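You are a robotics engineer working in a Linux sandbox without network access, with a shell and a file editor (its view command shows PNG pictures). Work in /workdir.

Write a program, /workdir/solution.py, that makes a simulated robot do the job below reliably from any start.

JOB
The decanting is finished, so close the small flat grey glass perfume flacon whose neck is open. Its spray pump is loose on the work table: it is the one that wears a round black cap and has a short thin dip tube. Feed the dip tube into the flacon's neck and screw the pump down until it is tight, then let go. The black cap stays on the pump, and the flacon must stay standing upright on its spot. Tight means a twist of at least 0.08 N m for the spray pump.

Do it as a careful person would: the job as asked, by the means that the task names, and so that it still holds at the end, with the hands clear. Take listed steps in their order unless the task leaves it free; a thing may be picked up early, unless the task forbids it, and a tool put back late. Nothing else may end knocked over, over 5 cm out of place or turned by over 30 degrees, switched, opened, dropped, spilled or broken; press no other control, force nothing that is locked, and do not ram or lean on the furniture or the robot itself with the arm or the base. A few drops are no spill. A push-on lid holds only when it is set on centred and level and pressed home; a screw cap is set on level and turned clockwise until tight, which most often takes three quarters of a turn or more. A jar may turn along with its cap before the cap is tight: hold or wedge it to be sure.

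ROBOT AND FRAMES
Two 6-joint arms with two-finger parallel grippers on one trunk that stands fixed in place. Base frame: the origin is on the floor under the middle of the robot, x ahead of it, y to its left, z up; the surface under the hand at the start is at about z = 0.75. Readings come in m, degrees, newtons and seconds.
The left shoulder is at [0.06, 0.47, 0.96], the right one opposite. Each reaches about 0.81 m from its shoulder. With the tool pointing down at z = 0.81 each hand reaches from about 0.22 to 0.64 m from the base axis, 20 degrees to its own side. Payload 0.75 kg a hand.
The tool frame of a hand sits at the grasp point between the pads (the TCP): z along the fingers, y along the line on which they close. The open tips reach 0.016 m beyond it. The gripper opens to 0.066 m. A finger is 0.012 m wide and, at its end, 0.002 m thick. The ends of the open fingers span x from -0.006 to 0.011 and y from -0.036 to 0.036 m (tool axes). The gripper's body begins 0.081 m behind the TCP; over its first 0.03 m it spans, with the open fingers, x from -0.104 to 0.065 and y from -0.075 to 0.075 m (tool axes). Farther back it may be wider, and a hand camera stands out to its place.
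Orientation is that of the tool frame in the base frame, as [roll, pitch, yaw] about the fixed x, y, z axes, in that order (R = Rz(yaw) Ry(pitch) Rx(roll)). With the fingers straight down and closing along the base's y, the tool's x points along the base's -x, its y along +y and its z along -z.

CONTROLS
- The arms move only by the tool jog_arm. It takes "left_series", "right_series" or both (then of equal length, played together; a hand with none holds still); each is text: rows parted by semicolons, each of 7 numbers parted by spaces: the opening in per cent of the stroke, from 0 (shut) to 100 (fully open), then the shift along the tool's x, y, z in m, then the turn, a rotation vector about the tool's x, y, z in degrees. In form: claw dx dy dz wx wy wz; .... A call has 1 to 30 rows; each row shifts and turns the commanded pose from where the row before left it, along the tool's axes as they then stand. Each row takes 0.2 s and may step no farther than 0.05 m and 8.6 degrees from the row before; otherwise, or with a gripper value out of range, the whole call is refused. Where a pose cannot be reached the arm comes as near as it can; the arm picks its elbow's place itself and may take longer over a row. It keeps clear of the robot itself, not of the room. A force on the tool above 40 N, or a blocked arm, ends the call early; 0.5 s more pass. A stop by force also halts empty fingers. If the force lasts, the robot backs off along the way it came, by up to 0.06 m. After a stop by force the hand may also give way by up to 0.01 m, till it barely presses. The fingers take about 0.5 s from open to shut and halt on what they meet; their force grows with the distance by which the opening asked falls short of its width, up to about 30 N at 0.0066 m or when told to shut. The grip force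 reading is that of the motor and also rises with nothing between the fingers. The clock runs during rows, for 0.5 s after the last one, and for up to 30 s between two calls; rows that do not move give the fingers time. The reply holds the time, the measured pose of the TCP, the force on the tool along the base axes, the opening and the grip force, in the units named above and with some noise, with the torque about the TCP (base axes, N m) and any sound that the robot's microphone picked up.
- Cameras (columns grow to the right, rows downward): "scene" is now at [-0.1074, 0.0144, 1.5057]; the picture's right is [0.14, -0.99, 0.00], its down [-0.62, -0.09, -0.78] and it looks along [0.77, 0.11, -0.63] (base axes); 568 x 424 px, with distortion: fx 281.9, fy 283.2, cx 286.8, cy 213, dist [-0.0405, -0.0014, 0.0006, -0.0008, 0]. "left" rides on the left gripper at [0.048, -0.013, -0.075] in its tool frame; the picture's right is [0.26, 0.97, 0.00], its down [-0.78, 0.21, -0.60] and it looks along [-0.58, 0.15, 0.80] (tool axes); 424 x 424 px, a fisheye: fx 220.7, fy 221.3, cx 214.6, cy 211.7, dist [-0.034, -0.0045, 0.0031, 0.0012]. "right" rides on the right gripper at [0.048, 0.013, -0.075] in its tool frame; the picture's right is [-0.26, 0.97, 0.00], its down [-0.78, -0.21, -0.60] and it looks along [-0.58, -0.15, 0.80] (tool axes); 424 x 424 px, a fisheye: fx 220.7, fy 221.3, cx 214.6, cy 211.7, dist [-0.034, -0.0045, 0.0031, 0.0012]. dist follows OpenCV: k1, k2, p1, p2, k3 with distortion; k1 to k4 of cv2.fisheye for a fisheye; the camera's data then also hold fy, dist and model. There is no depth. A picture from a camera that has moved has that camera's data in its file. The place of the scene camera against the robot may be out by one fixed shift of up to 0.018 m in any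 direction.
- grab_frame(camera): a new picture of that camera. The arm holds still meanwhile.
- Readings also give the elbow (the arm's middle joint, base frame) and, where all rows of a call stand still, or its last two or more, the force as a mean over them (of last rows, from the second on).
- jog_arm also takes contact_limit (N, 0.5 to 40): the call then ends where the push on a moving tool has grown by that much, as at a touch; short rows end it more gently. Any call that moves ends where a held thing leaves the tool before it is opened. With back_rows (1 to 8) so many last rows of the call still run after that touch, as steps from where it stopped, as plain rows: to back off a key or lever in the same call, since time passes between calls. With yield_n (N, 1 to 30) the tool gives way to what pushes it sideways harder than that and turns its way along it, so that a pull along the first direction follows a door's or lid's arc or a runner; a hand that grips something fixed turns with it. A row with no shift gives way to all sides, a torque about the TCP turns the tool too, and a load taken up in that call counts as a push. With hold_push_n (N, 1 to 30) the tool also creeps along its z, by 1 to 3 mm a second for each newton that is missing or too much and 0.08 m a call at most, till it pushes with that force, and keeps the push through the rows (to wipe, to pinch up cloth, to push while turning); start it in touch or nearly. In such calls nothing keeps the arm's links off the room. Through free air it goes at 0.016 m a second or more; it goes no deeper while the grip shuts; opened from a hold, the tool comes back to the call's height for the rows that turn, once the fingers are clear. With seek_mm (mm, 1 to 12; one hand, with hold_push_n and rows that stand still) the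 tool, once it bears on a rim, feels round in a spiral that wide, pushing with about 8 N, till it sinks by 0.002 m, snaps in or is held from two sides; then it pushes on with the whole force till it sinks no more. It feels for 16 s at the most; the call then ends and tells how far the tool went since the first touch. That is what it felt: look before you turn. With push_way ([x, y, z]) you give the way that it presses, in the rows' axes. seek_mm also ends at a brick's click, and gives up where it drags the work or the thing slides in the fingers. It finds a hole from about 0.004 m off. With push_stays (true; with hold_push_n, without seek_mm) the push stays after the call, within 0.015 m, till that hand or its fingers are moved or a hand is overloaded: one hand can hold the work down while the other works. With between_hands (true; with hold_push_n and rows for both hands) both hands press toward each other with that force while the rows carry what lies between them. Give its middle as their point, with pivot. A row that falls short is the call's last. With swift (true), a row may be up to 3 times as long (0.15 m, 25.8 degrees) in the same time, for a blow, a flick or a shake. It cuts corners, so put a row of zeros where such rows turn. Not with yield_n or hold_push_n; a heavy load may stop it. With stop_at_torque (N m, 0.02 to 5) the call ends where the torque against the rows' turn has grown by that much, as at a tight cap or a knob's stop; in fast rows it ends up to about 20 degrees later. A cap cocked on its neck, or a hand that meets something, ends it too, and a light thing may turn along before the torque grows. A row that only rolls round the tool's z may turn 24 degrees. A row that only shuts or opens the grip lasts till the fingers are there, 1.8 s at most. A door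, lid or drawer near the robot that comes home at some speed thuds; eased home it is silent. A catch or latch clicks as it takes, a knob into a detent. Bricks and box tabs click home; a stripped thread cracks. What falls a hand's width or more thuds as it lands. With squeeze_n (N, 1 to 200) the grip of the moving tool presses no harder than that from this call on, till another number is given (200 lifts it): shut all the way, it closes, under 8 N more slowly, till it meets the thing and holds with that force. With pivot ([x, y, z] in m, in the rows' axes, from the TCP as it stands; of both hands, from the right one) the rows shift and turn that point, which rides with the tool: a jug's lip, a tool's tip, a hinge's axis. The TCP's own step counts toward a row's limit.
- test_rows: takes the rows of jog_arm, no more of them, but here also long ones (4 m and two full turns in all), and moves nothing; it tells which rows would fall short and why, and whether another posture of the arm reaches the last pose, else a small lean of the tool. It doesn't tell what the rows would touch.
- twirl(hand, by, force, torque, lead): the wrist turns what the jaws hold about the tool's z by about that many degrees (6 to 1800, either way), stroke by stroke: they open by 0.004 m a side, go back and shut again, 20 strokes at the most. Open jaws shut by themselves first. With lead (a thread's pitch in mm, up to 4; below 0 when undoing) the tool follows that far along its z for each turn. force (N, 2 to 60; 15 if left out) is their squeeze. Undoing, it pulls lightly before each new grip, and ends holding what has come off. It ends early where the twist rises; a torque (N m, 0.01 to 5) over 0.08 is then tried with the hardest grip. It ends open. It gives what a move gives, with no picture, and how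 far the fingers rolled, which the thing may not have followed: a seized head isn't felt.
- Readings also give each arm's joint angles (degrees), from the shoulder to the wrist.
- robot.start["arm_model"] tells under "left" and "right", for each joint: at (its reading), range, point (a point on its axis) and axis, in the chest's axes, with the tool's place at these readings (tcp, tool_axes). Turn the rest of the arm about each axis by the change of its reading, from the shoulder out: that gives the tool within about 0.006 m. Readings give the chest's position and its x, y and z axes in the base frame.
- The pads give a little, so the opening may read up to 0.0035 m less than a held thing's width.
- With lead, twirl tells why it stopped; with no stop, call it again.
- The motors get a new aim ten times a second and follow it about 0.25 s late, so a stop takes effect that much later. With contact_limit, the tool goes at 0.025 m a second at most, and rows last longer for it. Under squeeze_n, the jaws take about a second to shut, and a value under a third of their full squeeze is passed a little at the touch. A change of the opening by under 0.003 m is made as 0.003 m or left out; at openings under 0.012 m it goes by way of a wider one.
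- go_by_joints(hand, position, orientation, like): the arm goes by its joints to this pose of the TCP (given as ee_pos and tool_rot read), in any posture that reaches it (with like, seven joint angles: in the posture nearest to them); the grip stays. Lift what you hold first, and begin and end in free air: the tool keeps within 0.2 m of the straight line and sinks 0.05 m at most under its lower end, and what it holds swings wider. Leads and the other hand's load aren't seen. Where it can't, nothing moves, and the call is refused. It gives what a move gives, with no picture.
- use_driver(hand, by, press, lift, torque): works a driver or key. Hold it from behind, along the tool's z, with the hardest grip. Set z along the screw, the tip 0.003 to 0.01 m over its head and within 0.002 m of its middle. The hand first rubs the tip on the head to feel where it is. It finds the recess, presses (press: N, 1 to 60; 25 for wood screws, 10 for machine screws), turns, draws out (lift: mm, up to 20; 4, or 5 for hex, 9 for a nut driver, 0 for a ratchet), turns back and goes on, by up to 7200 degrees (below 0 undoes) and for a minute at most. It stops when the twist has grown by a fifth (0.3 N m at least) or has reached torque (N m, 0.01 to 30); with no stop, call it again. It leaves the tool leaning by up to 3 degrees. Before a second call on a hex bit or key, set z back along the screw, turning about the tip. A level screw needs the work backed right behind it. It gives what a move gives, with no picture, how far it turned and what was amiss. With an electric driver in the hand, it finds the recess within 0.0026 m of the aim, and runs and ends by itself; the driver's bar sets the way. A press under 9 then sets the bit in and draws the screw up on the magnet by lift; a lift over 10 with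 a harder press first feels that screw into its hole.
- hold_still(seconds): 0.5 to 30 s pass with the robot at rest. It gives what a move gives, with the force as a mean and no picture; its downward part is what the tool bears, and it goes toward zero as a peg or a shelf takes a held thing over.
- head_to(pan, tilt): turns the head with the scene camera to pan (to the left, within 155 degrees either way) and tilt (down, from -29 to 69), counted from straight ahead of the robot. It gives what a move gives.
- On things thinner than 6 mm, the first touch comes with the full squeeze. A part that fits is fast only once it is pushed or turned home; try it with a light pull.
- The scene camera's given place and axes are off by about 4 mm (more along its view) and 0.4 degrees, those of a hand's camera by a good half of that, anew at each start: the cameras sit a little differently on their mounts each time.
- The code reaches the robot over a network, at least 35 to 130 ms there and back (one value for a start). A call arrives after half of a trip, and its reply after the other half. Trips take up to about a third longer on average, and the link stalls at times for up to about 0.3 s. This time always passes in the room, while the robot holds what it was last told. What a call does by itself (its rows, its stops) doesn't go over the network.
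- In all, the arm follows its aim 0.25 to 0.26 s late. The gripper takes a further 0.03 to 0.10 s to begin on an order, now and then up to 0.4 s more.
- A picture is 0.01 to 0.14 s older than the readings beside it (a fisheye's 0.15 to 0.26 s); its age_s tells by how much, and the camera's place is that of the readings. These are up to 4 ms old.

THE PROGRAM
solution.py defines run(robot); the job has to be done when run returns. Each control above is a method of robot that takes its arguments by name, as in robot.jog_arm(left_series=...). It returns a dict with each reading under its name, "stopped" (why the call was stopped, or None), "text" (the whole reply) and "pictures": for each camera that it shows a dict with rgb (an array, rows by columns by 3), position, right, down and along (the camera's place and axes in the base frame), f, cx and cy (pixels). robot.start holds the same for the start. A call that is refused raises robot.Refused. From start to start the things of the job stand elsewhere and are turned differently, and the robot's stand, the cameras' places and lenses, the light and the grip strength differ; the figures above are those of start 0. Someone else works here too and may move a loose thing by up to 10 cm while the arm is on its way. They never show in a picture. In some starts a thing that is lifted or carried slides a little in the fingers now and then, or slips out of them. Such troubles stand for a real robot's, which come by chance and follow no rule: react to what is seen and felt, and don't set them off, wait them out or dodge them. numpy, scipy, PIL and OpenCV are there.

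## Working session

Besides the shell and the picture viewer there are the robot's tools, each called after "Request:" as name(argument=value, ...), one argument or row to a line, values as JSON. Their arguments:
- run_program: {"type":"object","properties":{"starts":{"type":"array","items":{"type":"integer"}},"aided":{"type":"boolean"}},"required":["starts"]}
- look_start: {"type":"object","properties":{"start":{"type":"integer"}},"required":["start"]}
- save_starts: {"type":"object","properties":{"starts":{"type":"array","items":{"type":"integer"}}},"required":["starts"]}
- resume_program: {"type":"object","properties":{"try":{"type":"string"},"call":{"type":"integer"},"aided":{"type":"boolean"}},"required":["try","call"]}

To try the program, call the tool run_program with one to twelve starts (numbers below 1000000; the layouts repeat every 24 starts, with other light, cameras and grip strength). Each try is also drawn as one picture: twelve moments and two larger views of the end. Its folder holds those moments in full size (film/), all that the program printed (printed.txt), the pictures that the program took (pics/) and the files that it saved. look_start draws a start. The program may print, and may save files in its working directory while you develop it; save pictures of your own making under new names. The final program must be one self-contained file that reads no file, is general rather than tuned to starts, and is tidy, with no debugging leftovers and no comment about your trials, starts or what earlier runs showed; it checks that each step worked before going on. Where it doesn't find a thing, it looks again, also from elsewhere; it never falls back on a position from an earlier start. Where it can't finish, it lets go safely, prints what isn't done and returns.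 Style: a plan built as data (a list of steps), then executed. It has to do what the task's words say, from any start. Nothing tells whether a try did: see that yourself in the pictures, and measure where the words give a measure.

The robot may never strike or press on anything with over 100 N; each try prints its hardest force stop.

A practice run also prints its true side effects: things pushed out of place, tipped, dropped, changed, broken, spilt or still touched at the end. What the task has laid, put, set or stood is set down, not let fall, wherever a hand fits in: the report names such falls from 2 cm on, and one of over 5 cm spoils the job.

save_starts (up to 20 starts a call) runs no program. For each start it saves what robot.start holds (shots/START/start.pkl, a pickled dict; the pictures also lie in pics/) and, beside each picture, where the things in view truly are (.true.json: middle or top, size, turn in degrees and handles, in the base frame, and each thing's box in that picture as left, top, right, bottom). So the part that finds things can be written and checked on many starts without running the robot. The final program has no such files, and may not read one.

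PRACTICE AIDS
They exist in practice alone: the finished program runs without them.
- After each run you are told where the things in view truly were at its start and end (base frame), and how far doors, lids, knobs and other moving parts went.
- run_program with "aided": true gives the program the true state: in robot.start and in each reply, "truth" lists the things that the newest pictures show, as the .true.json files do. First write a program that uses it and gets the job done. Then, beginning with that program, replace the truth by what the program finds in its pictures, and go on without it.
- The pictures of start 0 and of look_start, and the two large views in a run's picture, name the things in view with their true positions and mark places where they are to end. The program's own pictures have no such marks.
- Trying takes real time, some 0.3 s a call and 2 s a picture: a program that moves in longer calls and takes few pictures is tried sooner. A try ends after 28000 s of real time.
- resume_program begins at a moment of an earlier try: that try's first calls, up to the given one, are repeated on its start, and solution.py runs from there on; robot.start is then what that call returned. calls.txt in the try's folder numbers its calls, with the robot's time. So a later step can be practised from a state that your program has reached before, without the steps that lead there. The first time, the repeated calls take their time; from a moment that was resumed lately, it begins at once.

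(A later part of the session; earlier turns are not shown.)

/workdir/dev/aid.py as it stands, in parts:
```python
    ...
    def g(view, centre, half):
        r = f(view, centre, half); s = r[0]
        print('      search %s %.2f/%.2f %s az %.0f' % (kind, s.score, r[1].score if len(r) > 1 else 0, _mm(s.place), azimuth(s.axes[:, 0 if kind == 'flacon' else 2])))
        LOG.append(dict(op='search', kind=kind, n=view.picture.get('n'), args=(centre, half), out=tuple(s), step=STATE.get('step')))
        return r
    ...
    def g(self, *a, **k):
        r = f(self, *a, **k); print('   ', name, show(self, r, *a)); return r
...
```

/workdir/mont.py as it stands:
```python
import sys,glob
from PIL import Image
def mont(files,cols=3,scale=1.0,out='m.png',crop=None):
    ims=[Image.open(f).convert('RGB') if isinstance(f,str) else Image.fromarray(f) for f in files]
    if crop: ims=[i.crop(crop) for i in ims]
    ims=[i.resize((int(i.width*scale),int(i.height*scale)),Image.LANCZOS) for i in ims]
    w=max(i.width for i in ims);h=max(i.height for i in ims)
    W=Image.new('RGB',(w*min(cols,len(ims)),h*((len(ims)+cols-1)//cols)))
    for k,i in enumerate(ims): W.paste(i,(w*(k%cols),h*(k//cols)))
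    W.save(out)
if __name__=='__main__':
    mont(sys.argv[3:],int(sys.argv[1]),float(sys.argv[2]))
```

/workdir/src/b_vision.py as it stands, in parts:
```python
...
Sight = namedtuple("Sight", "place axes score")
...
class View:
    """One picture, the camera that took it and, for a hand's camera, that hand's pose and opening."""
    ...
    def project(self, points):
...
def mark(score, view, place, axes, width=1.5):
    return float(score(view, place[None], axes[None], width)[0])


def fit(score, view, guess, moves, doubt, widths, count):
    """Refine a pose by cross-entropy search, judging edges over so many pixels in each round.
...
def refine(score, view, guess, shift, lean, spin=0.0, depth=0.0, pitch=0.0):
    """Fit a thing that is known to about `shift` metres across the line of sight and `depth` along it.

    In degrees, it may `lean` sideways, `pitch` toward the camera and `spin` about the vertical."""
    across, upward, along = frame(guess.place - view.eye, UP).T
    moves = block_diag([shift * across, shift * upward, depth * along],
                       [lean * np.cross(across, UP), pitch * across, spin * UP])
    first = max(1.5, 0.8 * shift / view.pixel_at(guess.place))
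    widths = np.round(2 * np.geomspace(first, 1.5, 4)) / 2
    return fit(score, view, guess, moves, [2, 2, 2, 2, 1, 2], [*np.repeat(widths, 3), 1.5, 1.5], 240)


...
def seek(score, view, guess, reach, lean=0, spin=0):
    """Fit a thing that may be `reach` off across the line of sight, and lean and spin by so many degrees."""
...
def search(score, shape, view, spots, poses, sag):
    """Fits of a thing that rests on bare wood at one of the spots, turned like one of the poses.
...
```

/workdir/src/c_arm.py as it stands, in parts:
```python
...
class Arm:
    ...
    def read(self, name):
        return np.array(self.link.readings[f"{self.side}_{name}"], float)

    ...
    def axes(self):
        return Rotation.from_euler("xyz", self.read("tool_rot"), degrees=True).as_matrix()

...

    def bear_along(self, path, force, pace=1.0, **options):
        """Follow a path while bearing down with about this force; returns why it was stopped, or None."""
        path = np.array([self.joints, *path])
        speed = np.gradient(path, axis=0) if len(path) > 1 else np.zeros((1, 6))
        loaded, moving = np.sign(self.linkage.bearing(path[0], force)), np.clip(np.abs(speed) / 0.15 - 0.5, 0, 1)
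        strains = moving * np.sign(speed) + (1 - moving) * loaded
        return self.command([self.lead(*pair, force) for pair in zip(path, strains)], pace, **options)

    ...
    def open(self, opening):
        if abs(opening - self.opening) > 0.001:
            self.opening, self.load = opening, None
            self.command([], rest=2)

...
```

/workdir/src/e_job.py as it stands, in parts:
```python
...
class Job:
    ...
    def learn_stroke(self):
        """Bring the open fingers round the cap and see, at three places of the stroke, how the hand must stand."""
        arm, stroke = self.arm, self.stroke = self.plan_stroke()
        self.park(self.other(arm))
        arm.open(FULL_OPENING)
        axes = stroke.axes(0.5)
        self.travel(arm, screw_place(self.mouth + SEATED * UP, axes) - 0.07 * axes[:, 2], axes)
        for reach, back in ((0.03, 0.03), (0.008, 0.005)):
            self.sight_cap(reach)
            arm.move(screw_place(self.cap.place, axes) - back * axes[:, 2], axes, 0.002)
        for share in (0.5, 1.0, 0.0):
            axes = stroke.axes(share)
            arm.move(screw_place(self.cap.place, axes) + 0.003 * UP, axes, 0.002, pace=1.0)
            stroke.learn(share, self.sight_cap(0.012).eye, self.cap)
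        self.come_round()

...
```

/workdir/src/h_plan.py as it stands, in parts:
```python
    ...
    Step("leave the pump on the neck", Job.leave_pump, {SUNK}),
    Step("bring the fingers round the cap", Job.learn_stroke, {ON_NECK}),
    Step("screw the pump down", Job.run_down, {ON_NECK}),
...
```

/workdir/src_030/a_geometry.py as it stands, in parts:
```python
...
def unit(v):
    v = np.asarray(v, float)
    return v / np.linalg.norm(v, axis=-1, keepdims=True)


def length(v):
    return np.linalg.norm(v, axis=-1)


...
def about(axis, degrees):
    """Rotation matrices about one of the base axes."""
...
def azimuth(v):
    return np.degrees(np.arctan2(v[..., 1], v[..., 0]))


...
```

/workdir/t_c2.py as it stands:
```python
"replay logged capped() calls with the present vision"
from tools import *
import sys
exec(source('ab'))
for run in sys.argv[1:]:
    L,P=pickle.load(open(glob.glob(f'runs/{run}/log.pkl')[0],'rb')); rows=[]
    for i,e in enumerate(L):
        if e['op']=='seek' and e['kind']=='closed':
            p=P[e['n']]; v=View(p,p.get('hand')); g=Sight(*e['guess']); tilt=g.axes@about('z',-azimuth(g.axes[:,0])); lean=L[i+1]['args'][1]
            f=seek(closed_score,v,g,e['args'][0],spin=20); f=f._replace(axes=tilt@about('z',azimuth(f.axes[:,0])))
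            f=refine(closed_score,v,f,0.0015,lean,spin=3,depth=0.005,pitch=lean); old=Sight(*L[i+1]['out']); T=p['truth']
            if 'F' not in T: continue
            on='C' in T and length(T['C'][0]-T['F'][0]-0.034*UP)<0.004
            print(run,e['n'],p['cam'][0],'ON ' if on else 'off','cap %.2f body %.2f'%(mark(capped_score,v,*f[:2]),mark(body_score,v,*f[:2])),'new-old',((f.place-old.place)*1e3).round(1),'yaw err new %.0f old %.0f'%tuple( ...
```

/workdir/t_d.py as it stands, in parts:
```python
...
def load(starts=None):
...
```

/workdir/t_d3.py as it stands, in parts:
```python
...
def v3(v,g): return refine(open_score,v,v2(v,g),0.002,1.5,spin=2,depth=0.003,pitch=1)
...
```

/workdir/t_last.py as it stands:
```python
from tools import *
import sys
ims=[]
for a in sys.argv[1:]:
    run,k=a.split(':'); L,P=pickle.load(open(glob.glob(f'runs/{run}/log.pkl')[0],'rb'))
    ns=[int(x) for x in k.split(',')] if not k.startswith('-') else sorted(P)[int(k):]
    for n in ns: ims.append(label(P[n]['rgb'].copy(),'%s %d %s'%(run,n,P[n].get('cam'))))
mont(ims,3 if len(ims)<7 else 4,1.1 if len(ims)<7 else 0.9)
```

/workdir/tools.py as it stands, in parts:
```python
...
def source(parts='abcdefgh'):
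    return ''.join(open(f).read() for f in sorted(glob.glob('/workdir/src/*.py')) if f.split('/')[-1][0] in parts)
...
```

```bash
cd /workdir; python t_sum.py 032 | cut -c1-200; for s in 50 51 53 55; do grep sight_mouth runs/032_start$s/debug.txt | sed -E 's/ +/ /g' | cut -c1-150; echo; done
```

```text
50  L2  OK  222 310s | all 11mm  -50° t0 | feed  1mm    0° t0 probes 1 2 | screw 12mm  -50° t0 [('r', '150', 0), ('r', '150', 0)] ('504', 'False') 5 capz 809
         setback: the cap is not to be seen on the flacon
51  L3  OK  431 564s | all  8mm  -40° t9 | feed  1mm    2° t0 probes 1 6 | screw  8mm  -42° t0 [('l', '120', 8)] ('531', 'False') 6 capz 808
         setback: there is no room or reach to take the pump
         setback: the left arm was stopped: stopped in row 5 (left hand): the held thing left the tool; the commanded pose is now the measu
         setback: the left arm was stopped: stopped in row 5 (left hand): the force on the tool passed its limit at 40 N (the readings are 
         setback: the neck or the tube is out of sight
         setback: the neck or the tube is out of sight
         setback: the neck or the tube is out of sight
53  L5  OK  235 315s | all  3mm  -64° t1 | feed  2mm    1° t1 probes 1 2 | screw  4mm  -64° t0 [('r', '150', 0)] ('580', 'False') 7 capz 809
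55  L7  OK  297 416s | all 44mm    0° t0 | feed  1mm    0° t0 probes 1 2 | screw 41mm    1° t0 [('r', '70', 32)] ('540', 'False') 9 capz 809
 sight_mouth way [ -9.6 2.6 -71. ] tube [ 0.054 -0.017 -0.998] TRUE [ -9. 1. -70.] [ 0.08 0. -1. ] t4 ERR [-0.6 1.6 -1. ]
 sight_mouth way [ -0.6 -1.3 -58.2] tube [-0.011 0.005 -1. ] TRUE [ 1. -2. -56.] [ 0. 0. -1.] t0 ERR [-1.6 0.7 -2.2]
 sight_mouth way [ -0.1 -0.1 -56.8] tube [-0.002 0.042 -0.999] TRUE [ 1. -2. -56.] [ 0. 0. -1.] t0 ERR [-1.1 1.9 -0.8]
 sight_mouth way [ -0.7 -0.9 -33.6] tube [ 0.009 0.022 -1. ] TRUE [ 0. -2. -33.] [ 0. 0. -1.] t0 ERR [-0.7 1.1 -0.6]
 sight_mouth way [ 0.6 0.8 -7.6] tube [ 0.014 0.036 -0.999]

 sight_mouth way [ 12.1 0.6 -63. ] tube [ 0.11 -0.017 -0.994] TRUE [ 13. -3. -60.] [ 0.08 0.04 -1. ] t5 ERR [-0.9 3.6 -3. ]
 sight_mouth way [ -0.4 -3.7 -58.5] tube [-0.029 0.07 -0.997] TRUE [ 0. -4. -57.] [-0.04 0.04 -1. ] t4 ERR [-0.4 0.3 -1.5]
 sight_mouth way [ 1.9 -1.3 -54.2] tube [ 0.015 -0.064 -0.998] TRUE [ 2. 0. -53.] [ 0. 0. -1.] t1 ERR [-0.1 -1.3 -1.2]
 sight_mouth way [ -1.1 1.8 -56.6] tube [ 0.01 0.007 -1. ] TRUE [ -1. 1. -54.] [-0.04 0.04 -1. ] t3 ERR [-0.1 0.8 -2.6]
 sight_mouth way [ -1.2 1.6 -56.6] tube [ 0.008 0. -1. ] TRUE [ -1. 1. -54.] [-0.04 0.04 -1. ] t3 ERR [-0.2 0.6 -2.6]
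 sight_mouth way [ 15.4 -5.4 -67.4] tube [ 0.04 0.016 -0.999] TRUE [ 17. -6. -66.] [ 0.08 0.04 -1. ] t4 ERR [-1.6 0.6 -1.4]
 sight_mouth way [ 0.7 -1.6 -58.4] tube [ 0.008 0.016 -1. ] TRUE [ 2. -2. -56.] [ 0.04 0. -1. ] t2 ERR [-1.3 0.4 -2.4]
 sight_mouth way [ 0.7 -1.5 -58.7] tube [ 0.006 0.017 -1. ] TRUE [ 2. -2. -56.] [ 0.04 0. -1. ] t2 ERR [-1.3 0.5 -2.7]
 sight_mouth way [ 14. 3. -59.2] tube [ 0.099 0.052 -0.994] TRUE [ 17. 0. -59.] [ 0.12 0. -0.99] t6 ERR [-3. 3. -0.2]
 sight_mouth way [ 3.1 -3.2 -62.6] tube [ 0.052 -0.112 -0.992] TRUE [ 3. -3. -61.] [ 0. -0.04 -1. ] t1 ERR [ 0.1 -0.2 -1.6]
 sight_mouth way [ -2. 0.4 -53.3] tube [-0.04 0.149 -0.988] TRUE [ -3. 0. -53.] [-0.04 0.08 -1. ] t6 ERR [ 1. 0.4 -0.3]
 sight_mouth way [ 1.1 -1.4 -57.1] tube [-0.022 -0.025 -0.999] TRUE [ 1. -1. -55.] [ 0. -0.04 -1. ] t3 ERR [ 0.1 -0.4 -2.1]
 sight_mouth way [ 1.5 -2. -57. ] tube [-0.018 -0.031 -0.999] TRUE [ 1. -1. -56.] [ 0. -0.04 -1. ] t3 ERR [ 0.5 -1. -1. ]
 sight_mouth way [ 0.5 -0.2 -32.5] tube [-0.004 -0.036 -0.999] TRUE [ 0. 0. -31.] [-0.04 -0.04 -1. ] t3 ERR [ 0.5 -0.2 -1.5]
 sight_mouth way [-4.3 -1.8 -8.9] tube [-0.035 -0.034 -0.999]

 sight_mouth way [ 11. -2.3 -64.7] tube [ 0.056 0.013 -0.998] TRUE [ 14. -5. -66.] [ 0.08 0. -1. ] t5 ERR [-3. 2.7 1.3]
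 sight_mouth way [ 1.3 -2.2 -57.8] tube [ 0.016 0.011 -1. ] TRUE [ 3. -4. -58.] [ 0.04 -0.04 -1. ] t2 ERR [-1.7 1.8 0.2]
 sight_mouth way [ 1.2 -1.6 -58.1] tube [ 0.013 0.024 -1. ] TRUE [ 3. -4. -58.] [ 0.04 -0.04 -1. ] t2 ERR [-1.8 2.4 -0.1]
 sight_mouth way [ 0.2 1. -31.8] tube [-0.026 0.034 -0.999] TRUE [ 2. -1. -32.] [ 0.04 -0.04 -1. ] t2 ERR [-1.8 2. 0.2]
 sight_mouth way [ 0.2 0.2 -8. ] tube [-0.035 0.011 -0.999]

 sight_mouth way [ -9.1 1.3 -65.5] tube [-0.082 -0.129 -0.988] TRUE [ -5. 5. -66.] [ 0. -0.12 -0.99] t6 ERR [-4.1 -3.7 0.5]
 sight_mouth way [ 2.9 -3. -58.7] tube [ 0.009 0.016 -1. ] TRUE [ 6. 1. -58.] [ 0.08 0.04 -1. ] t4 ERR [-3.1 -4. -0.7]
 sight_mouth way [ 0.3 0.5 -55.9] tube [ 0.016 0.01 -1. ] TRUE [ 3. 4. -56.] [ 0.04 0.04 -1. ] t4 ERR [-2.7 -3.5 0.1]
 sight_mouth way [ 0.3 0.6 -55.9] tube [ 0.012 0.011 -1. ] TRUE [ 3. 4. -56.] [ 0.04 0.04 -1. ] t4 ERR [-2.7 -3.4 0.1]
 sight_mouth way [ 0.3 1.4 -32.9] tube [ 0.023 0.008 -1. ] TRUE [ 2. 4. -34.] [ 0.04 0.08 -1. ] t5 ERR [-1.7 -2.6 1.1]
 sight_mouth way [ 2.7 -0.6 -11. ] tube [ 0.017 -0.007 -1. ]
```

```bash
cd /workdir && cat > t_s.py <<'E'
"per-stroke summary: t_s.py 032_start50 ..."
import sys,re,numpy as np
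for d in sys.argv[1:]:
    t=open(f'runs/{d}/debug.txt').read(); t=t[t.find('bring the fingers'):]; print(d); F=C=None; pend=''
    for l in t.splitlines():
        m=re.search(r'C\[ *(-?\d+) +(-?\d+) +(-?\d+)\] y(-?\d+) t(\d+) F\[ *(-?\d+) +(-?\d+) +(-?\d+)\] y(-?\d+) t(\d+)',l)
        if m:
            x=np.array(m.groups(),int); 
            if pend and F is not None: pend+=' | F moved %s turned %d, cap turned %d z%d'%(x[5:7]-F[5:7],-((x[8]-F[8]+180)%360-180),(F[3]-x[3]+60)%360-60,x[2])
            F=x
        if 'bear_along' in l: b=re.findall(r'\[([^\]]*)\]',l); force='F'+str(np.array(b[3].split(),float).astype(int)); pend0=(pend0+' ' if 'F' in locals().get('pend0','') and len(pend0)<18 else '')+force
        if l.startswith('    twist'): pend='  '+re.sub(r'np.float64|np.int64|\(|\)','',l.strip())[:42]+' '+pend0; pend0=''; pend=re.sub(r'(\d+)\.\d{3,}',r'\1',pend)
        if 'come_round' in l and pend: print(re.sub(' +',' ',pend),'| seen',l.split()[-1]); pend=''
        if re.match('setback|tighten|    plan_stroke|    learn',l): print(' ',re.sub(' +',' ',l.strip())[:110])
E
python t_s.py 032_start50 032_start51 032_start53 032_start55
```

```text
032_start50
  plan_stroke ('right', 150, array([ 0., -0., -1.]), array([ 0.71, -0.71, 0. ]))
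  setback: the cap is not to be seen on the flacon
  plan_stroke ('right', 150, array([ 0., -0., -1.]), array([ 0.71, -0.71, 0. ]))
  learn lean -3.7 tilt [2.6 2.4 0. ]
  learn lean -0.6 tilt [2.3 2.6 0. ]
  learn lean -0.4 tilt [2.5 2.3 0. ]
 twist 150.0, 18, 1.8 turned 150 False F[ 0 -1 12] F[ 4 3 12] | F moved [ 0 -1] turned 1, cap turned 142 z810 | seen 3.3
 twist 150.0, 18, 1.8 turned 299 False F[ 4 10 17] F[ 2 4 12] | F moved [-1 -3] turned 4, cap turned 150 z809 | seen 6.7
 twist 150.0, 18, 1.8 turned 445 False F[ 3 5 18] F[-2 3 10] | F moved [ 3 -3] turned 11, cap turned 140 z809 | seen 11.6
 twist 42.0, 18, 1.8 turned 478 False F[ 4 6 15] F[ 1 3 14] | F moved [-3 -4] turned 20, cap turned 43 z809 | seen 18.0
  tighten the pump
 twist 42, 13, 1.8 turned 504 False F[-3 -5 13] F[-4 -6 12] | F moved [-1 -1] turned 14, cap turned 35 z809 | seen 16.8
032_start51
  plan_stroke ('left', 120, array([ 0.13, 0.04, -0.99]), array([-0.96, -0.26, -0.14]))
  learn lean 1.5 tilt [-1.2 0.8 0. ]
  learn lean 3.6 tilt [0.4 3.4 0. ]
  learn lean -0.4 tilt [-0.6 2.8 0. ]
 twist 120.0, 18, 1.8 turned 119 False F[ 10 -11 18] F[-19 16 17] | F moved [0 1] turned 5, cap turned 110 z810 | seen 5.8
 twist 120.0, 18, 1.8 turned 236 False F[ 1 0 17] F[-16 16 15] | F moved [ 1 -1] turned 5, cap turned 120 z809 | seen 4.5
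 twist 120.0, 18, 1.8 turned 355 False F[-12 13 15] F[-17 18 16] | F moved [1 0] turned 4, cap turned 119 z808 | seen 2.8
 twist 94, 18, 1.8 turned 44 F[ 2 0 17] F[-18 14 17] | F moved [ 0 -1] turned 6, cap turned 95 z809 | seen 5.6
  tighten the pump
 twist 42, 13, 1.8 turned 489 False F[-1 0 13] F[ 17 -21 5] | F moved [-1 1] turned 2, cap turned 41 z808 | seen 2.3
 twist 42, 13, 1.8 turned 531 False F[-11 12 11] F[ 16 -21 6] | F moved [-8 4] turned 20, cap turned 45 z808 | seen 23.1
032_start53
  plan_stroke ('right', 150, array([ 0., -0., -1.]), array([ 0.5 , -0.87, 0. ]))
  learn lean 0.9 tilt [-0.7 -0.4 0. ]
  learn lean -1.0 tilt [-0.2 -1.3 0. ]
  learn lean 1.6 tilt [-0.1 -1.5 0. ]
 twist 150.0, 18, 1.8 turned 150 False F[ 9 9 18] F[16 14 4] | F moved [ 1 -2] turned 6, cap turned 152 z810 | seen 5.9
 twist 150.0, 18, 1.8 turned 298 False F[ 6 6 18] F[17 15 4] | F moved [0 0] turned 3, cap turned 151 z809 | seen 0.3
 twist 150.0, 18, 1.8 turned 448 False F[ 8 8 20] F[13 13 4] | F moved [-4 0] turned 31, cap turned 147 z809 | seen 28.5
 twist 42.0, 18, 1.8 turned 465 False F[ 9 9 19] F[-11 -9 18] | F moved [3 1] turned 12, cap turned 40 z809 | seen 13.2
  tighten the pump
 twist 42, 13, 1.8 turned 497 False F[ 7 7 15] F[-10 -9 13] | F moved [1 1] turned 6, cap turned 32 z809 | seen 5.7
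 twist 42, 13, 1.8 turned 538 False F[ 2 3 15] F[-9 -8 12] | F moved [1 1] turned 1, cap turned 26 z809 | seen 1.1
 twist 42, 13, 1.8 turned 580 False F[ 5 4 16] F[-10 -8 13] | F moved [2 0] turned 5, cap turned 31 z809 | seen 4.3
032_start55
  plan_stroke ('right', 70, array([ 0.18, 0.5 , -0.85]), array([-0.29, -0.8 , -0.53]))
  learn lean -2.1 tilt [1.8 0.9 0. ]
  learn lean -2.9 tilt [ 2.7 -0.6 0. ]
  learn lean -1.2 tilt [ 2.6 -0.3 0. ]
 twist 70.0, 18, 1.8 turned 71 False F[-4 -2 15] F[-12 -9 16] | F moved [-9 -2] turned -7, cap turned 65 z811 | seen -4.0
 twist 70.0, 18, 1.8 turned 140 False F[14 8 16] F[-12 -9 16] | F moved [-3 -2] turned -2, cap turned 82 z810 | seen -3.6
 twist 70.0, 18, 1.8 turned 210 False F[11 6 15] F[-10 -9 16] | F moved [-3 -2] turned -3, cap turned 64 z810 | seen -5.0
 twist 70.0, 18, 1.8 turned 280 False F[-2 0 17] F[-10 -10 16] | F moved [-3 -1] turned -1, cap turned 62 z809 | seen 0.7
 twist 70.0, 18, 1.8 turned 350 False F[15 8 17] F[ -9 -10 17] | F moved [-2 -1] turned -1, cap turned 78 z809 | seen -0.6
 twist 70.0, 18, 1.8 turned 420 False F[18 9 18] F[ -9 -11 18] | F moved [-10 -2] turned -5, cap turned 53 z809 | seen -4.3
 twist 42.0, 18, 1.8 turned 461 False F[ 7 6 15] F[-12 -11 19] | F moved [-6 -3] turned 8, cap turned 43 z809 | seen 8.6
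  tighten the pump
 twist 42, 13, 1.8 turned 498 False F[ 8 4 16] F[ -9 -11 16] | F moved [-2 -1] turned 4, cap turned 34 z809 | seen 4.4
 twist 42, 13, 1.8 turned 540 False F[ 3 2 15] F[-11 -8 17] | F moved [-1 0] turned 6, cap turned 37 z809 | seen 5.5
```

```bash
cd /workdir && cat > t_k.py <<'E'
"commands of a run: t_k.py run from to"
from tools import *
import sys
exec(source('ab'))
L,P=pickle.load(open(glob.glob(f'runs/{sys.argv[1]}/log.pkl')[0],'rb')); a,b=int(sys.argv[2]),int(sys.argv[3])
np.set_printoptions(precision=1,suppress=True,linewidth=220,sign=' ')
for n in range(a,b+1):
    for e in L:
        if e['op']=='cmd' and e['n']==n:
            print(n,e['side'][0],'daim',e['aim']-e['before'][0],'dq',e['joints']-e['before'][1],'dp',(e['place']-e['before'][2])*1e3,'st',e['strain'],'F',e['F'].round(0).astype(int),*(['q',e['joints'].round(0).astype(int),'b',e['bias']] if len(sys.argv)>4 else []))
    if n in P and 'F' in P[n].get('truth',{}): T=P[n]['truth']; print(n,'pic',{k:((v[0]*1e3).astype(int).tolist(),v[1],v[2]) for k,v in T.items() if k!='P'})
E
grep -n "twist\|^== call" runs/032_start55/debug.txt | tail -16 | cut -c1-80 | tr '\n' ';'; echo; python t_k.py 032_start55 228 262 | sed -E 's/ +/ /g; s/\[ /[/g'
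```

```text
140:== call 141 t 182.7;162:== call 165 t 204.7;166:== call 169 t 210.3;203:== call 186 t 240.7;211:    twist (np.float64(70.0), 18, 1.8) turned 71 False;225:    twist (np.float64(70.0), 18, 1.8) turned 140 False;239:    twist (np.float64(70.0), 18, 1.8) turned 210 False;253:    twist (np.float64(70.0), 18, 1.8) turned 280 False;267:    twist (np.float64(70.0), 18, 1.8) turned 350 False;281:    twist (np.float64(70.0), 18, 1.8) turned 420 False;295:    twist (np.float64(42.0), 18, 1.8) turned 461 False;303:== call 271 t 376.6;311:    twist (42, 13, 1.8) turned 498 False;325:    twist (42, 13, 1.8) turned 540 False;333:== call 296 t 413.3;336:== call 297 t 415.7;
228 r daim [-0. 3.1 1.1 -1.4 1.1 0. ] dq [-0. 0.1 0. -0.2 0.3 -0.2] dp [-1.1 -0.6 -1.3] st [0.1 2.6 3.2 -6.1 3.4 1. ] F [-2 0 17]
229 r daim [14.7 1.2 -1.7 -66.5 -1. 130.4] dq [14.5 1.2 -0.5 -68. -0.7 130.1] dp [-4.5 4.4 -12.5] st [1.1 2.6 0.2 1.6 2.1 2.7] F [-10 -10 16]
230 r daim [-0.1 -3.1 0. -0.2 -0.3 -0.4] dq [0. 0.1 -0.3 0. 0.4 -0.1] dp [0.1 -0.1 0.6] st [0.3 -0. 0.9 0.5 -1.6 1.1] F [-2 -3 0]
231 r daim [0. 0. 0. 0. 0. 0.] dq [-0. 0. -0.1 0.4 0.2 -0.2] dp [-0.6 0. -0.5] st [0.4 -0.1 1. -1.4 -2.3 2.1] F [-3 -3 -1]
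232 r daim [0. -1.5 -0.9 0.8 1.3 -1. ] dq [0. -0.2 -0.3 0.3 0.9 -0.6] dp [-0.2 -1. 2.8] st [0.5 -1.2 -0.4 1. -0.4 0.1] F [5 5 -7]
233 r daim [-14.9 1.4 0.9 67.8 -0.7 -129.5] dq [-14.6 -1.2 1.1 67.5 -1. -129. ] dp [6.5 -2.6 12.4] st [-1.6 1. -1.1 2.6 1. -2.3] F [-15 -7 3]
234 pic {'F': ([539, -122, 776], -68.0, 0), 'C': ([539, -122, 809], 72.0, 0)}
235 r daim [-0.1 -2.4 1.7 0.9 -1. -1. ] dq [-0.1 -0. 1. 1. -0.6 -1. ] dp [-2.4 -1.4 -4.2] st [-1.5 -1. 0.7 1.3 -0.8 -1.7] F [18 9 -6]
236 r daim [-0. -0.2 -0.7 -0.6 0. -0. ] dq [-0.1 -0.1 -0. -0.3 -0. 0. ] dp [0.8 -0.8 1.2] st [-1.3 -1.1 -1. -0. -0.6 -1.9] F [1 2 -9]
237 r daim [0.4 -0.1 -0. 0.3 -0. 0.6] dq [0.1 -0. -0.2 -0. 0. 0. ] dp [0.1 1.5 1.4] st [0.3 -1.1 -0.6 1.6 -0.7 1.1] F [0 1 -8]
238 r daim [0. 1.3 0. -0.2 0. -0.1] dq [0.1 0. -0. 0.1 -0. 0. ] dp [-0.2 0.7 -0.1] st [-0. -0. -0.5 0.1 -0.4 0.6] F [5 2 -1]
239 r daim [0. 0. 0. 0. 0. 0.] dq [0. -0. -0. -0.3 0.1 0.2] dp [-0.4 -0.1 0. ] st [-0.3 -0. -0.5 1.6 -1. -0.4] F [-3 -2 0]
240 r daim [0. 3.2 1.5 -1.7 1.2 0.1] dq [-0. -0. 0.2 -0.2 0.3 -0.6] dp [-1.8 -1. -1.5] st [0. 2.7 2.7 -6. 3.7 3. ] F [15 8 17]
241 r daim [14.9 1.2 -1.8 -67.2 -0.9 131. ] dq [14.6 1.4 -1.2 -68.9 -0.4 130.7] dp [-2.9 5.1 -12. ] st [1.8 2.5 1.1 2.5 1.2 4.7] F [-9 -10 17]
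242 r daim [-0.2 -3. -0.2 -0.4 -0.1 -0.8] dq [0. -0.1 0.1 -0.1 0.1 0.1] dp [-0.2 -0.3 0.7] st [0.5 0.1 0.4 1.1 0.2 0.1] F [12 12 0]
243 r daim [0. 0. 0. 0. 0. 0.] dq [-0. 0. 0.1 0.3 -0. -0.1] dp [-0.7 0. -0.8] st [0.5 0.1 0.2 -0.4 0.4 0.6] F [5 6 -1]
244 r daim [-0. -1.7 -0.5 0.7 0.7 -0.8] dq [-0. -0.4 -0.3 0.5 0.9 -0.9] dp [-0.1 -0.8 4.3] st [0.6 -1.1 -0.4 0.6 -0.9 1. ] F [9 8 -8]
245 r daim [-15. 1.3 1. 68.7 -0.3 -129.5] dq [-14.7 -1.1 1.1 68.5 -0.6 -129.1] dp [6. -3.9 10.5] st [-1.3 0.9 -0.7 1.4 0.6 -1.2] F [-17 -6 3]
246 pic {'F': ([537, -123, 776], -67.0, 0), 'C': ([537, -123, 809], -6.0, 0)}
247 r daim [-0.1 -2.4 1.6 0.5 -0.9 -0.6] dq [-0.1 -0.2 1.2 0.7 -0.5 -0.8] dp [-3.6 -2.2 -4. ] st [-1.1 -0.9 0.1 0.5 -1.3 -0.3] F [17 10 -7]
248 r daim [0. -0.1 -0.7 -0.4 -0.1 0.3] dq [0. -0.1 -0. -0.5 -0.1 0.3] dp [0.8 -0.7 0.8] st [-1.1 -0.9 -1.5 1. -1.2 -0.2] F [2 1 -7]
249 r daim [0.4 -0. -0.2 0.2 -0.1 -0.2] dq [0.2 -0.1 -0.5 0. -0. 0.1] dp [1.4 3.1 4. ] st [-0.1 -0.9 -0.8 2. -1.5 -1.8] F [-1 -2 -6]
250 r daim [-0.2 0. 1.1 0.1 -0.3 -0. ] dq [-0.1 0. 0.1 0.3 -0.2 -0.2] dp [0.6 -0.8 -0.4] st [-0.8 -0.9 1.6 1.3 -2.1 -0.8] F [14 9 -6]
251 r daim [-0. 0. 0.3 -0.5 -0.1 0. ] dq [-0. 0. 0.2 0. -0.1 -0.1] dp [-0.8 -0.8 -1.5] st [-0.7 -0.9 1.7 -1.2 -2.2 -0.2] F [15 8 -5]
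252 r daim [0. 1.1 -0.4 0.1 0.3 0. ] dq [-0. 0. 0. 0.2 0. -0.5] dp [-0.1 0.1 0. ] st [-0.4 -0. 0.5 -1.6 -0.7 2.3] F [8 4 -1]
253 r daim [0. 0. 0. 0. 0. 0.] dq [0. -0. 0. -0.2 -0.1 0.3] dp [0. -0.3 -0.2] st [-0.6 0. 0.4 -0.5 -0.3 0.8] F [1 0 0]
254 r daim [0.1 3.1 1.1 -1.3 1. -0.2] dq [-0. 0.1 0.2 0.1 -0. -0.6] dp [-1.1 -0.5 -1.9] st [0.1 2.6 2.7 -7.5 4.9 3. ] F [18 9 18]
255 r daim [15. 1.4 -2.1 -67.4 -1. 131.8] dq [14.5 1.5 -1.6 -69.1 0.1 131.2] dp [-3.3 4.7 -11.9] st [3.5 2.6 1.5 0.8 -0.5 5.9] F [-9 -11 18]
256 r daim [-0.5 -3.1 -0.4 -0. 0. -1.1] dq [0. -0. -0. -0.3 0.1 0. ] dp [0.4 -0.2 0.6] st [0.4 0. 0.7 2.2 -1. 0.6] F [12 12 0]
257 r daim [0. 0. 0. 0. 0. 0.] dq [0. -0.1 0.2 0.4 -0.2 0. ] dp [-1.5 0.2 -1.1] st [0.3 0.1 0.1 0.1 -0.2 0.6] F [7 8 0]
258 r daim [-0. -1.7 -0.4 0.6 0.7 -0.8] dq [-0. -0.2 -0.3 1.1 0.8 -1. ] dp [-1. 0.2 2. ] st [0.4 -1.3 -0.1 -2.3 -0.4 1.4] F [2 2 -8]
259 r daim [-14.7 1.3 0.9 68.3 -0. -129.6] dq [-14.5 -1.4 1.2 67.6 -0.2 -129.1] dp [6.9 -4.3 14.9] st [-0.9 1. -0.7 1.2 0.6 -1. ] F [-16 -7 3]
260 pic {'F': ([527, -125, 776], -62.0, 0), 'C': ([527, -125, 809], -59.0, 0)}
261 r daim [0.7 -3.8 4.3 1.4 -2.2 -1.5] dq [0.3 -1.5 3.5 0.9 -1.4 -1.3] dp [-11.7 -3.2 -4. ] st [1.4 -1. 1.2 3.6 -3.3 -2. ] F [18 9 -7]
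262 r daim [0.1 0. 0. 0.5 -0.3 -0.2] dq [0.1 -0. 0. 0.5 -0.1 -0.1] dp [-0.2 1.3 0.9] st [1.4 -1. 1.1 2.8 -3.7 -2.3] F [10 4 -6]
```

```bash
cd /workdir && grep -n -B4 "^setback: the cap" runs/032_start50/debug.txt | cut -c1-200; grep -n -B9 "^setback: the \(neck\|left arm was stopped: stopped in row 5 (left hand): the force\)" runs/032_start51/debug.txt | sed -E 's/ P\[[^]]*\] y-?[0-9]+ t[0-9]+//; s/ +/ /g' | cut -c1-150
```

```text
158-  [133 t=177] right C[291 -73 811] y55 t0 F[291 -73 776] y-40 t0
159-      seek closed 0.87 moved [-10.9  -2.9   0.1] err [-4.7  1.4  0.1] ax [-0.02 -0.09  1.  ]
160-      closed 0.87 moved [-0.  -0.1  0.4] err [-4.7  1.3  0.5] ax [-0.02 -0.09  1.  ] yaw -1
161-    capped False cap 0.08 body 0.17
162:setback: the cap is not to be seen on the flacon
79- search pump 1.12/0.67 [451.6 112.3 749.5] az 114
80- pump 1.12 moved [ 0.1 -0.2 -0.6] err [ -0.2 0.1 -11.1] ax [-0.4 0.91 0. ] 
81- search flacon 0.63/0.07 [442.5 66.5 796.4] az 91
82- plan_carry (np.float64(4.5), 'left', [-15, 180, 0])
83- move left to [450.8 114.2 818.2] miss [-0.1 0. 3.8] F [-14. 10. 3.] call 50
84- move left to [450.8 114.2 786.2] miss [ 5.8 -4.9 22.1] F [-4. 2. 27.] call 55
85- [56 t=81] left C[452 112 760] y-158 t90 F[443 61 776] y-92 t0
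86- pump 1.13 moved [3. 0.3 1.7] err [ 2.8 0.4 -9.4] ax [-0.4 0.91 0. ] 
87- [57] stop stopped in row 5 (left hand): the force on the tool passed its limit at 40 N (the readings are from after the stop); the commanded pose 
88:setback: the left arm was stopped: stopped in row 5 (left hand): the force on the tool passed its limit at 40 N (the readings are from after the st
--
237-== call 161 t 198.5
238- [162 t=198] left C[448 56 832] y-27 t3 F[448 57 776] y-93 t0
239- flacon 1.00 moved [ 1.5 2.3 -0.4] err [22.3 15.5 -4.7] ax [0.01 0.04 1. ] yaw 5
240- pump 0.24 moved [-0.2 -4.8 -0.5] err [34.3 11.6 -3.3] ax [-0.1 0. -0.99] 
241- pump 0.33 moved [-0.2 -2. -1.2] err [34.4 14.4 -4. ] ax [-0.1 -0.13 -0.99] 
242- [163 t=198] right C[448 56 832] y-27 t3 F[448 57 776] y-93 t0
243- flacon 0.95 moved [-0.4 0.2 0.3] err [ 6.4 -2. 2.6] ax [ 0.01 -0.02 1. ] yaw -3
244- flacon 0.98 moved [-0.6 0.4 0.6] err [ 6.2 -1.8 2.9] ax [ 0.02 -0.02 1. ] yaw -3
245- pump 0.54 moved [-0.8 -4. -6.5] err [ 1.9 13.3 -18.2] ax [ 0. 0.04 -1. ] 
246:setback: the neck or the tube is out of sight
--
306-== call 203 t 259.4
307- [204 t=259] left C[447 57 832] y-47 t2 F[448 57 776] y-93 t0
308- flacon 0.90 moved [ 1.6 -0.1 -0.5] err [26. 7.2 1.8] ax [-0.01 0.04 1. ] yaw 2
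309- pump 0.60 moved [-0.3 -0.7 -1.5] err [38.2 3.2 1.2] ax [-0.04 -0.01 -1. ] 
310- pump 0.64 moved [-0.3 -0.4 -4.2] err [38.3 3.6 -1.5] ax [-0.05 -0.02 -1. ] 
311- [205 t=259] right C[447 57 832] y-46 t2 F[448 57 776] y-93 t0
312- flacon 0.84 moved [-0. 0.1 0.1] err [ 4.6 -1.5 -2.2] ax [-0. -0.02 1. ] yaw -3
313- flacon 0.84 moved [-0. 0.7 0.7] err [ 4.7 -0.9 -1.5] ax [-0.01 -0.02 1. ] yaw -3
314- pump 0.41 moved [-1.8 -2.9 -4.4] err [ 6.2 11.6 -20.3] ax [ 0. 0. -1.] 
315:setback: the neck or the tube is out of sight
--
380-== call 271 t 355.6
381- [272 t=356] left C[450 68 869] y-96 t2 F[448 57 776] y-93 t0
382- flacon 1.12 moved [-0.2 -0.2 0. ] err [ 3.5 -5.4 10.1] ax [0.07 0. 1. ] yaw -0
383- pump 0.82 moved [ 0.2 -0.1 -0.6] err [ 3.8 -18. 9.6] ax [-0.02 0.01 -1. ] 
384- pump 0.79 moved [-0.4 0. -1.7] err [ 3.3 -17.9 8.5] ax [ 0. 0. -1.] 
385- [273 t=356] right C[450 68 869] y-96 t2 F[448 57 776] y-93 t0
386- flacon 0.88 moved [-0. 0. -0.] err [-5.5 5.9 -0.9] ax [-0.03 -0.04 1. ] yaw -0
387- flacon 0.88 moved [-0. -0.1 -0. ] err [-5.5 5.8 -0.9] ax [-0.03 -0.04 1. ] yaw 1
388- pump 0.54 moved [ 1. 0.4 -1. ] err [ 0.3 -7.6 -5.7] ax [-0.02 0.24 -0.97] 
389:setback: the neck or the tube is out of sight
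```

```bash
cd /workdir && python t_fits.py 032_start51:162,163,204,205,272,273 0.06; cp m.png m1.png; python t_last.py 032_start51:56,163,273 032_start50:133; python - <<'E'
from PIL import Image
a=Image.open('/workdir/m1.png');b=Image.open('/workdir/m.png');b=b.resize((b.width*3//4,b.height*3//4));W=Image.new('RGB',(max(a.width,b.width),a.height+b.height));W.paste(a,(0,0));W.paste(b,(0,a.height));W.save('/workdir/m.png')
E
sed -n 66,86p runs/032_start51/debug.txt | cut -c1-150; python t_k.py 032_start51 49 57 q | sed -E 's/ +/ /g; s/\[ /[/g'
```

```text
  [43 t=62] scene C[452 112 760] y-158 t90 F[439  66 776] y-92 t0 P[442 135 760] y-158 t90
      search flacon 0.55/0.26 [436.7  68.6 802. ] az 90
  [46 t=67] left C[452 112 760] y-158 t90 F[439  66 776] y-92 t0 P[442 135 760] y-158 t90
      search flacon 0.55/0.26 [435.   69.6 792.1] az 90
find the pump
== call 46 t 67.1
      search pump 0.74/0.39 [446.8 113.8 761. ] az 112
      search pump 0.91/0.56 [444.6 115.6 752.4] az 115
    plan_feed_grip (np.float64(inf), 'left')
take the pump to move it
== call 46 t 67.1
    plan_carry (np.float64(4.5), 'left', [-20, 180, 0])
  [48 t=72] left C[452 112 760] y-158 t90 F[439  66 776] y-92 t0 P[442 135 760] y-158 t90
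      search pump 1.12/0.67 [451.6 112.3 749.5] az 114
      pump 1.12 moved [ 0.1 -0.2 -0.6] err [ -0.2   0.1 -11.1] ax [-0.4   0.91  0.  ] 
      search flacon 0.63/0.07 [442.5  66.5 796.4] az 91
    plan_carry (np.float64(4.5), 'left', [-15, 180, 0])
    move left to [450.8 114.2 818.2] miss [-0.1  0.   3.8] F [-14.  10.   3.] call 50
    move left to [450.8 114.2 786.2] miss [ 5.8 -4.9 22.1] F [-4.  2. 27.] call 55
  [56 t=81] left C[452 112 760] y-158 t90 F[443  61 776] y-92 t0 P[442 135 760] y-158 t90
      pump 1.13 moved [3.  0.3 1.7] err [ 2.8  0.4 -9.4] ax [-0.4   0.91  0.  ] 
49 l daim [0. 0. 0. 0. 0. 0.] dq [-0.1 -0.1 0.1 0.2 -0. -0.3] dp [0.1 0.2 0.3] st [-0.9 -0.6 0.4 1.1 -0.3 -0. ] F [12 -12 -4] q [39 30 91 13 41 -35] b [0. -0. 0.1 0. -0.2 -0.2]
50 l daim [-0.3 6.1 -2.2 1.2 -2.1 -2.2] dq [-0.3 3.8 -1.6 1. -1.8 -1.8] dp [7. -3.7 -23.8] st [-1.2 1.4 -1.1 2. -2. -2.1] F [-14 10 3] q [39 34 90 14 39 -37] b [0. -0. 0.1 0. -0.2 -0.2]
51 l daim [-0. 3.8 1.3 1.6 -4.1 -1.9] dq [-0.1 1.6 0.6 1.6 -4. -2. ] dp [4.8 -3.6 -13.3] st [-1. 3.2 0.7 2.2 -2.3 -1.3] F [-8 7 23] q [39 35 90 16 35 -39] b [0. 0.2 0.1 0. -0.2 -0.3]
52 l daim [0.3 0.3 0.1 -0.6 -0.3 -0. ] dq [0.1 0.1 0.1 -0.4 -0.8 0.2] dp [1.5 -1.1 -0.1] st [0.3 3. 1. 0.9 0.5 -2.4] F [-4 4 25] q [39 36 90 16 34 -39] b [0. 0.5 0.1 0. -0.2 -0.3]
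53 l daim [-0.2 0.3 0.2 0.3 0.3 -0. ] dq [-0. 0. -0. 0.2 -0. -0.1] dp [-0.1 -0.3 -0.1] st [-1.1 3. 1.4 1.3 2.1 -2. ] F [-9 8 24] q [39 36 90 16 34 -39] b [0. 0.9 0.1 0. -0.2 -0.3]
54 l daim [-0.1 0.4 0.2 0.2 0.3 -0.1] dq [-0.1 -0. 0.1 0.3 -0. 0.1] dp [0. 0.1 -0.1] st [-1.1 3. 1.7 0.6 3.8 -3.1] F [-2 2 24] q [39 36 90 16 34 -39] b [0. 1.2 0.1 0. -0.2 -0.3]
55 l daim [-0. 0.3 0.1 -0.4 0.3 -0.2] dq [-0. 0. -0. 0.1 0.2 0.1] dp [-0.3 0. -0.1] st [-1. 2.9 2.2 -2. 4.6 -4.6] F [-4 2 27] q [39 36 90 16 34 -39] b [0. 1.6 0.1 0. -0.2 -0.3]
56 pic {'F': ([443, 61, 776], -92.0, 0), 'C': ([452, 112, 760], -158.0, 90)}
57 l daim [0.1 -3.6 -2. 1.2 -1.8 0.1] dq [-0.1 0.7 -1. 0.8 -1.1 -1.1] dp [6.7 -5.3 0.4] st [0. -1.1 -0.2 0. 1.2 1.4] F [0 0 2] q [39 36 89 17 33 -40] b [0. 1.9 0.1 0. -0.2 -0.3]
```

View /workdir/m.png

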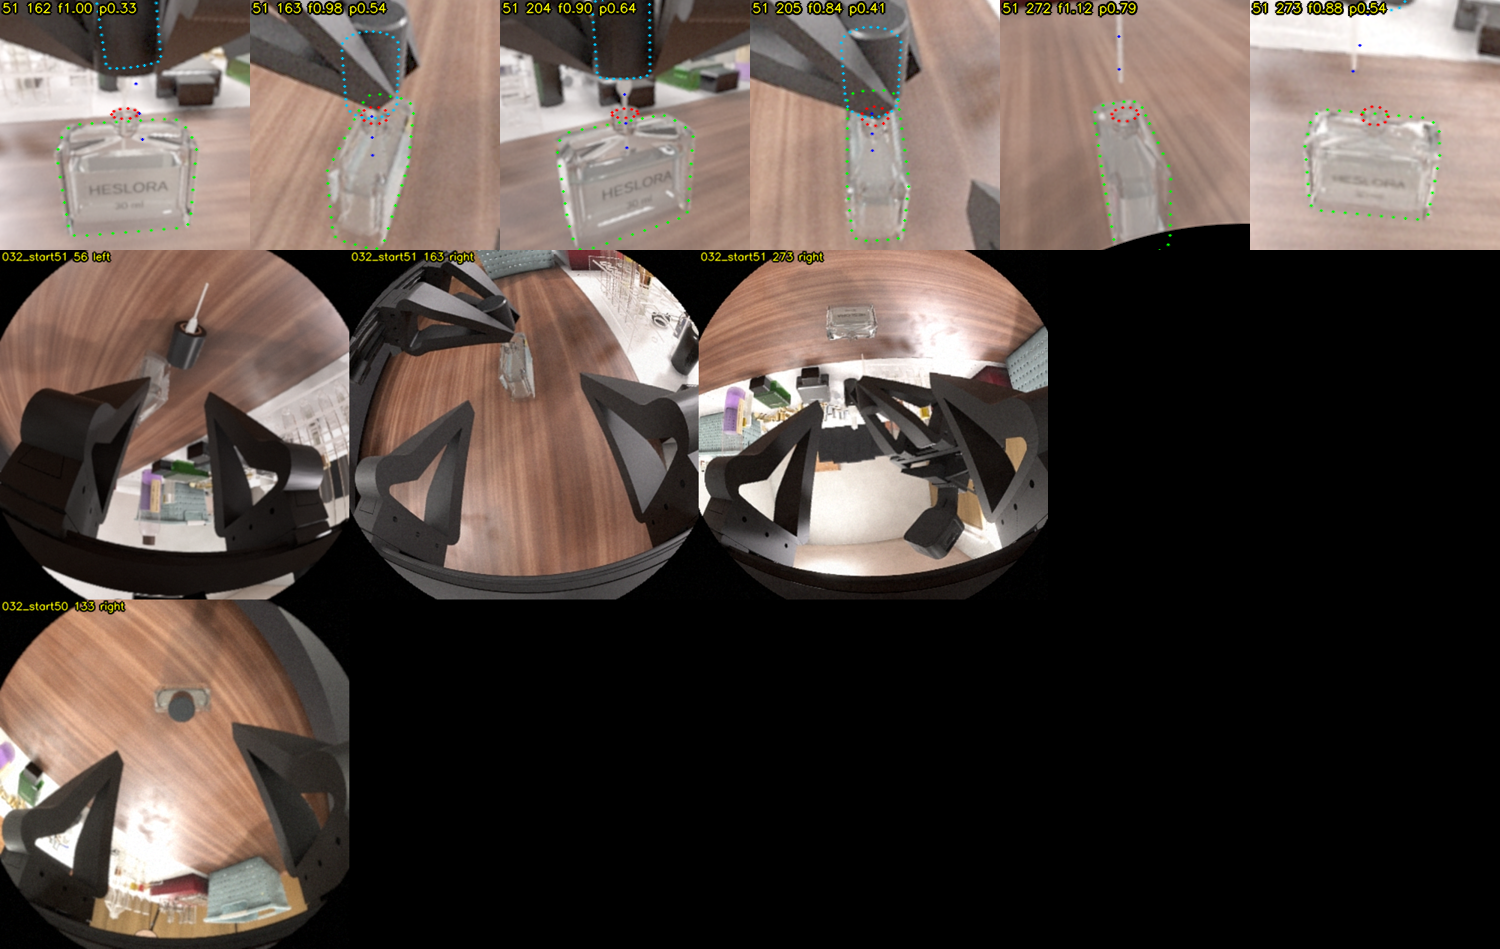

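```bash
cd /workdir && python - <<'E'
def rep(a,b):
    global s
    assert s.count(a)==1,(s.count(a),a); s=s.replace(a,b)
s=open('src/b_vision.py').read()
rep('''    return fit(score, view, guess, moves, [2, 2, 2, 2, 1, 2], [*np.repeat(widths, 3), 1.5, 1.5], 240)''','''    return fit(score, view, guess, moves, 1, [*np.repeat(widths, 3), 1.5, 1.5], 240)''')
open('src/b_vision.py','w').write(s)
E
cat >> t_d3.py <<'E'
E
sed -i 's/^def v3.*/def v3(v,g): return refine(open_score,v,seek(body_score,v,g,0.035,spin=10),0.002,1.5,spin=2,depth=0.003,pitch=1)\ndef v4(v,g):\n    f=seek(closed_score,v,g,0.03,spin=20); f=f._replace(axes=about("z",azimuth(f.axes[:,0]))); f=refine(closed_score,v,f,0.0015,3,spin=3,depth=0.005,pitch=3)\n    c,b=mark(capped_score,v,*f[:2]),mark(body_score,v,*f[:2])\n    if c>0.3 and b>0.2: print("  false cap",v.picture["id"],round(c,2),round(b,2),round(elevation_(f.place-v.eye)))\n    return f\ndef elevation_(s): return np.degrees(np.arcsin(-unit(s)[2]))/' t_d3.py
export OMP_NUM_THREADS=1 OPENBLAS_NUM_THREADS=1; python t_d3.py v3;  python t_d3.py v4 | grep false | tr '\n' ';'; python t_c2.py 032_start50 032_start51 032_start53 032_start55 | awk '{print $6"/"$8}' | tr '\n' ' '
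python - <<'E'
from tools import *
exec(source('ab'))
for run in ['032_start50','032_start51','032_start53','032_start55']:
    L,P=pickle.load(open(f'runs/{run}/log.pkl','rb')); out=[]; last=None
    for e in L:
        if e['op']=='refine' and e['kind']=='pump' and e['args'][0]==0.0005:
            pl,ax,_=P[e['n']]['hand']; g,o=Sight(*e['guess']),Sight(*e['out']); v=View(P[e['n']],P[e['n']]['hand'])
            d=lambda s:v.project(s.place+np.outer([0,0.045],s.axes[:,2]))
            out.append('%d:%.2f/%.2f %s'%(e['n'],mark(partial(pump_score,**e['kw']),v,*g[:2]),o.score,length(d(o)-d(g)).round(1)))
    print(run,' '.join(out))
E
```

```text
v3 0.45s       depth   0.3 ± 5.0 yaw   1.4 ± 3.1 lean   0.5 ± 2.3 | across 50/80/95% [0.1 0.3 0.9] up   0.1 ± 0.2 [0.5 1.7]
  scores [0.67 0.76 0.92 1.04] bad ['75.2 e45 0.76 (-2,-5)', '75.4 e30 0.57 (7,-1)', '75.13 e31 0.67 (0,-5)', '75.24 e29 0.93 (5,3)', '79.8 e22 0.82 (1,-3)', '80.1 e59 0.83 (-0,4)', '80.22 e32 0.98 (2,-3)', '82.1 e17 0.77 (2,-7)', '82.20 e60 1.05 (-2,0)', '83.15 e17 0.88 (-2,-0)']
  false cap (74, 1) 0.6 0.24 9;  false cap (76, 16) 0.3 0.37 18;  false cap (79, 19) 0.52 0.25 20;  false cap (82, 25) 0.3 0.38 32;  false cap (83, 16) 0.46 0.39 16;0.47/0.40 0.82/0.50 0.56/0.35 0.58/0.45 0.56/0.51 0.62/0.51 0.63/0.50 0.64/0.48 0.62/0.46 0.57/0.49 0.58/0.55 0.65/0.44 0.63/0.50 0.61/0.54 0.62/0.35 0.68/0.50 0.67/0.58 0.78/0.58 0.69/0.46 0.68/0.44 0.64/0.47 0.67/0.46 0.64/0.45 0.65/0.48 0.59/0.47 0.65/0.49 0.62/0.46 0.60/0.56 0.59/0.67 0.66/0.57 0.70/0.73 0.74/0.71 0.67/0.62 0.62/0.61 0.60/0.57 0.67/0.55 0.69/0.51 0.69/0.56 0.67/0.59 0.69/0.59 0.68/0.49 0.75/0.34 0.86/0.40 0.64/0.44 0.80/0.45 0.86/0.45 0.83/0.49 0.84/0.51 0.83/0.50 0.86/0.50 0.85/0.50 0.86/0.46 0.82/0.52 0.82/0.49 0.84/0.50 0.82/0.53 0.79/0.62 032_start50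 35:0.97/1.12 [2.  2.5] 38:1.07/1.16 [2.2 1.1] 81:-0.52/0.86 [4.5 3.4] 92:0.28/0.89 [2.  2.4] 95:0.12/0.91 [3. 2.] 97:0.45/0.89 [2.3 3.6] 109:0.24/0.87 [1.7 3.2] 124:0.40/0.45 [1.4 2.5]
032_start51 88:-0.02/1.10 [2.9 2.1] 90:1.12/1.19 [0.4 1.4] 123:-0.22/0.04 [4.7 6.3] 133:-0.21/0.36 [5.6 9.7] 136:0.12/0.23 [2.5 2.3] 141:-0.07/0.35 [1.6 4.9] 144:-0.16/0.36 [3.3 5.9] 146:-0.15/0.37 [3.5 6.4] 162:-0.04/0.24 [ 9.6 10.8] 181:0.49/0.64 [3.4 3. ] 184:0.57/0.65 [1.6 1.4] 186:0.53/0.61 [1.5 1.4] 204:0.30/0.60 [3.5 3.2] 217:0.83/0.86 [0.6 0.6] 262:-0.55/0.09 [5.5 7.1] 272:0.76/0.82 [1.3 1.3] 288:-0.03/0.23 [7.4 5.3] 293:0.10/0.20 [2.1 2.8] 297:0.12/0.21 [1.8 3. ] 301:0.02/0.26 [2.3 3.7] 303:0.05/0.26 [2.4 3.6] 319:0.19/0.22 [0.7 0.7] 334:0.21/0.28 [2.7 2.9]
032_start53 36:-0.39/0.16 [6.2 4. ] 38:0.51/1.05 [0.5 1.8] 72:-0.35/0.94 [4.1 3.3] 81:0.49/0.71 [1.5 1.7] 88:0.49/0.67 [1.9 1.9] 90:0.47/0.68 [2.2 1.5] 109:0.60/0.82 [1.6 1.1] 133:0.52/0.62 [1.5 3.1]
032_start55 49:0.94/1.01 [1.4 1.6] 51:1.02/1.10 [0.8 1.6] 104:-0.49/0.82 [3.2 3.2] 114:0.24/0.70 [1.4 2. ] 118:0.44/0.48 [1.2 1.2] 125:0.36/0.54 [1.  2.6] 127:0.36/0.53 [1.4 2.4] 142:0.12/0.36 [2.4 4.9] 164:0.41/0.42 [0.6 0.9]
```

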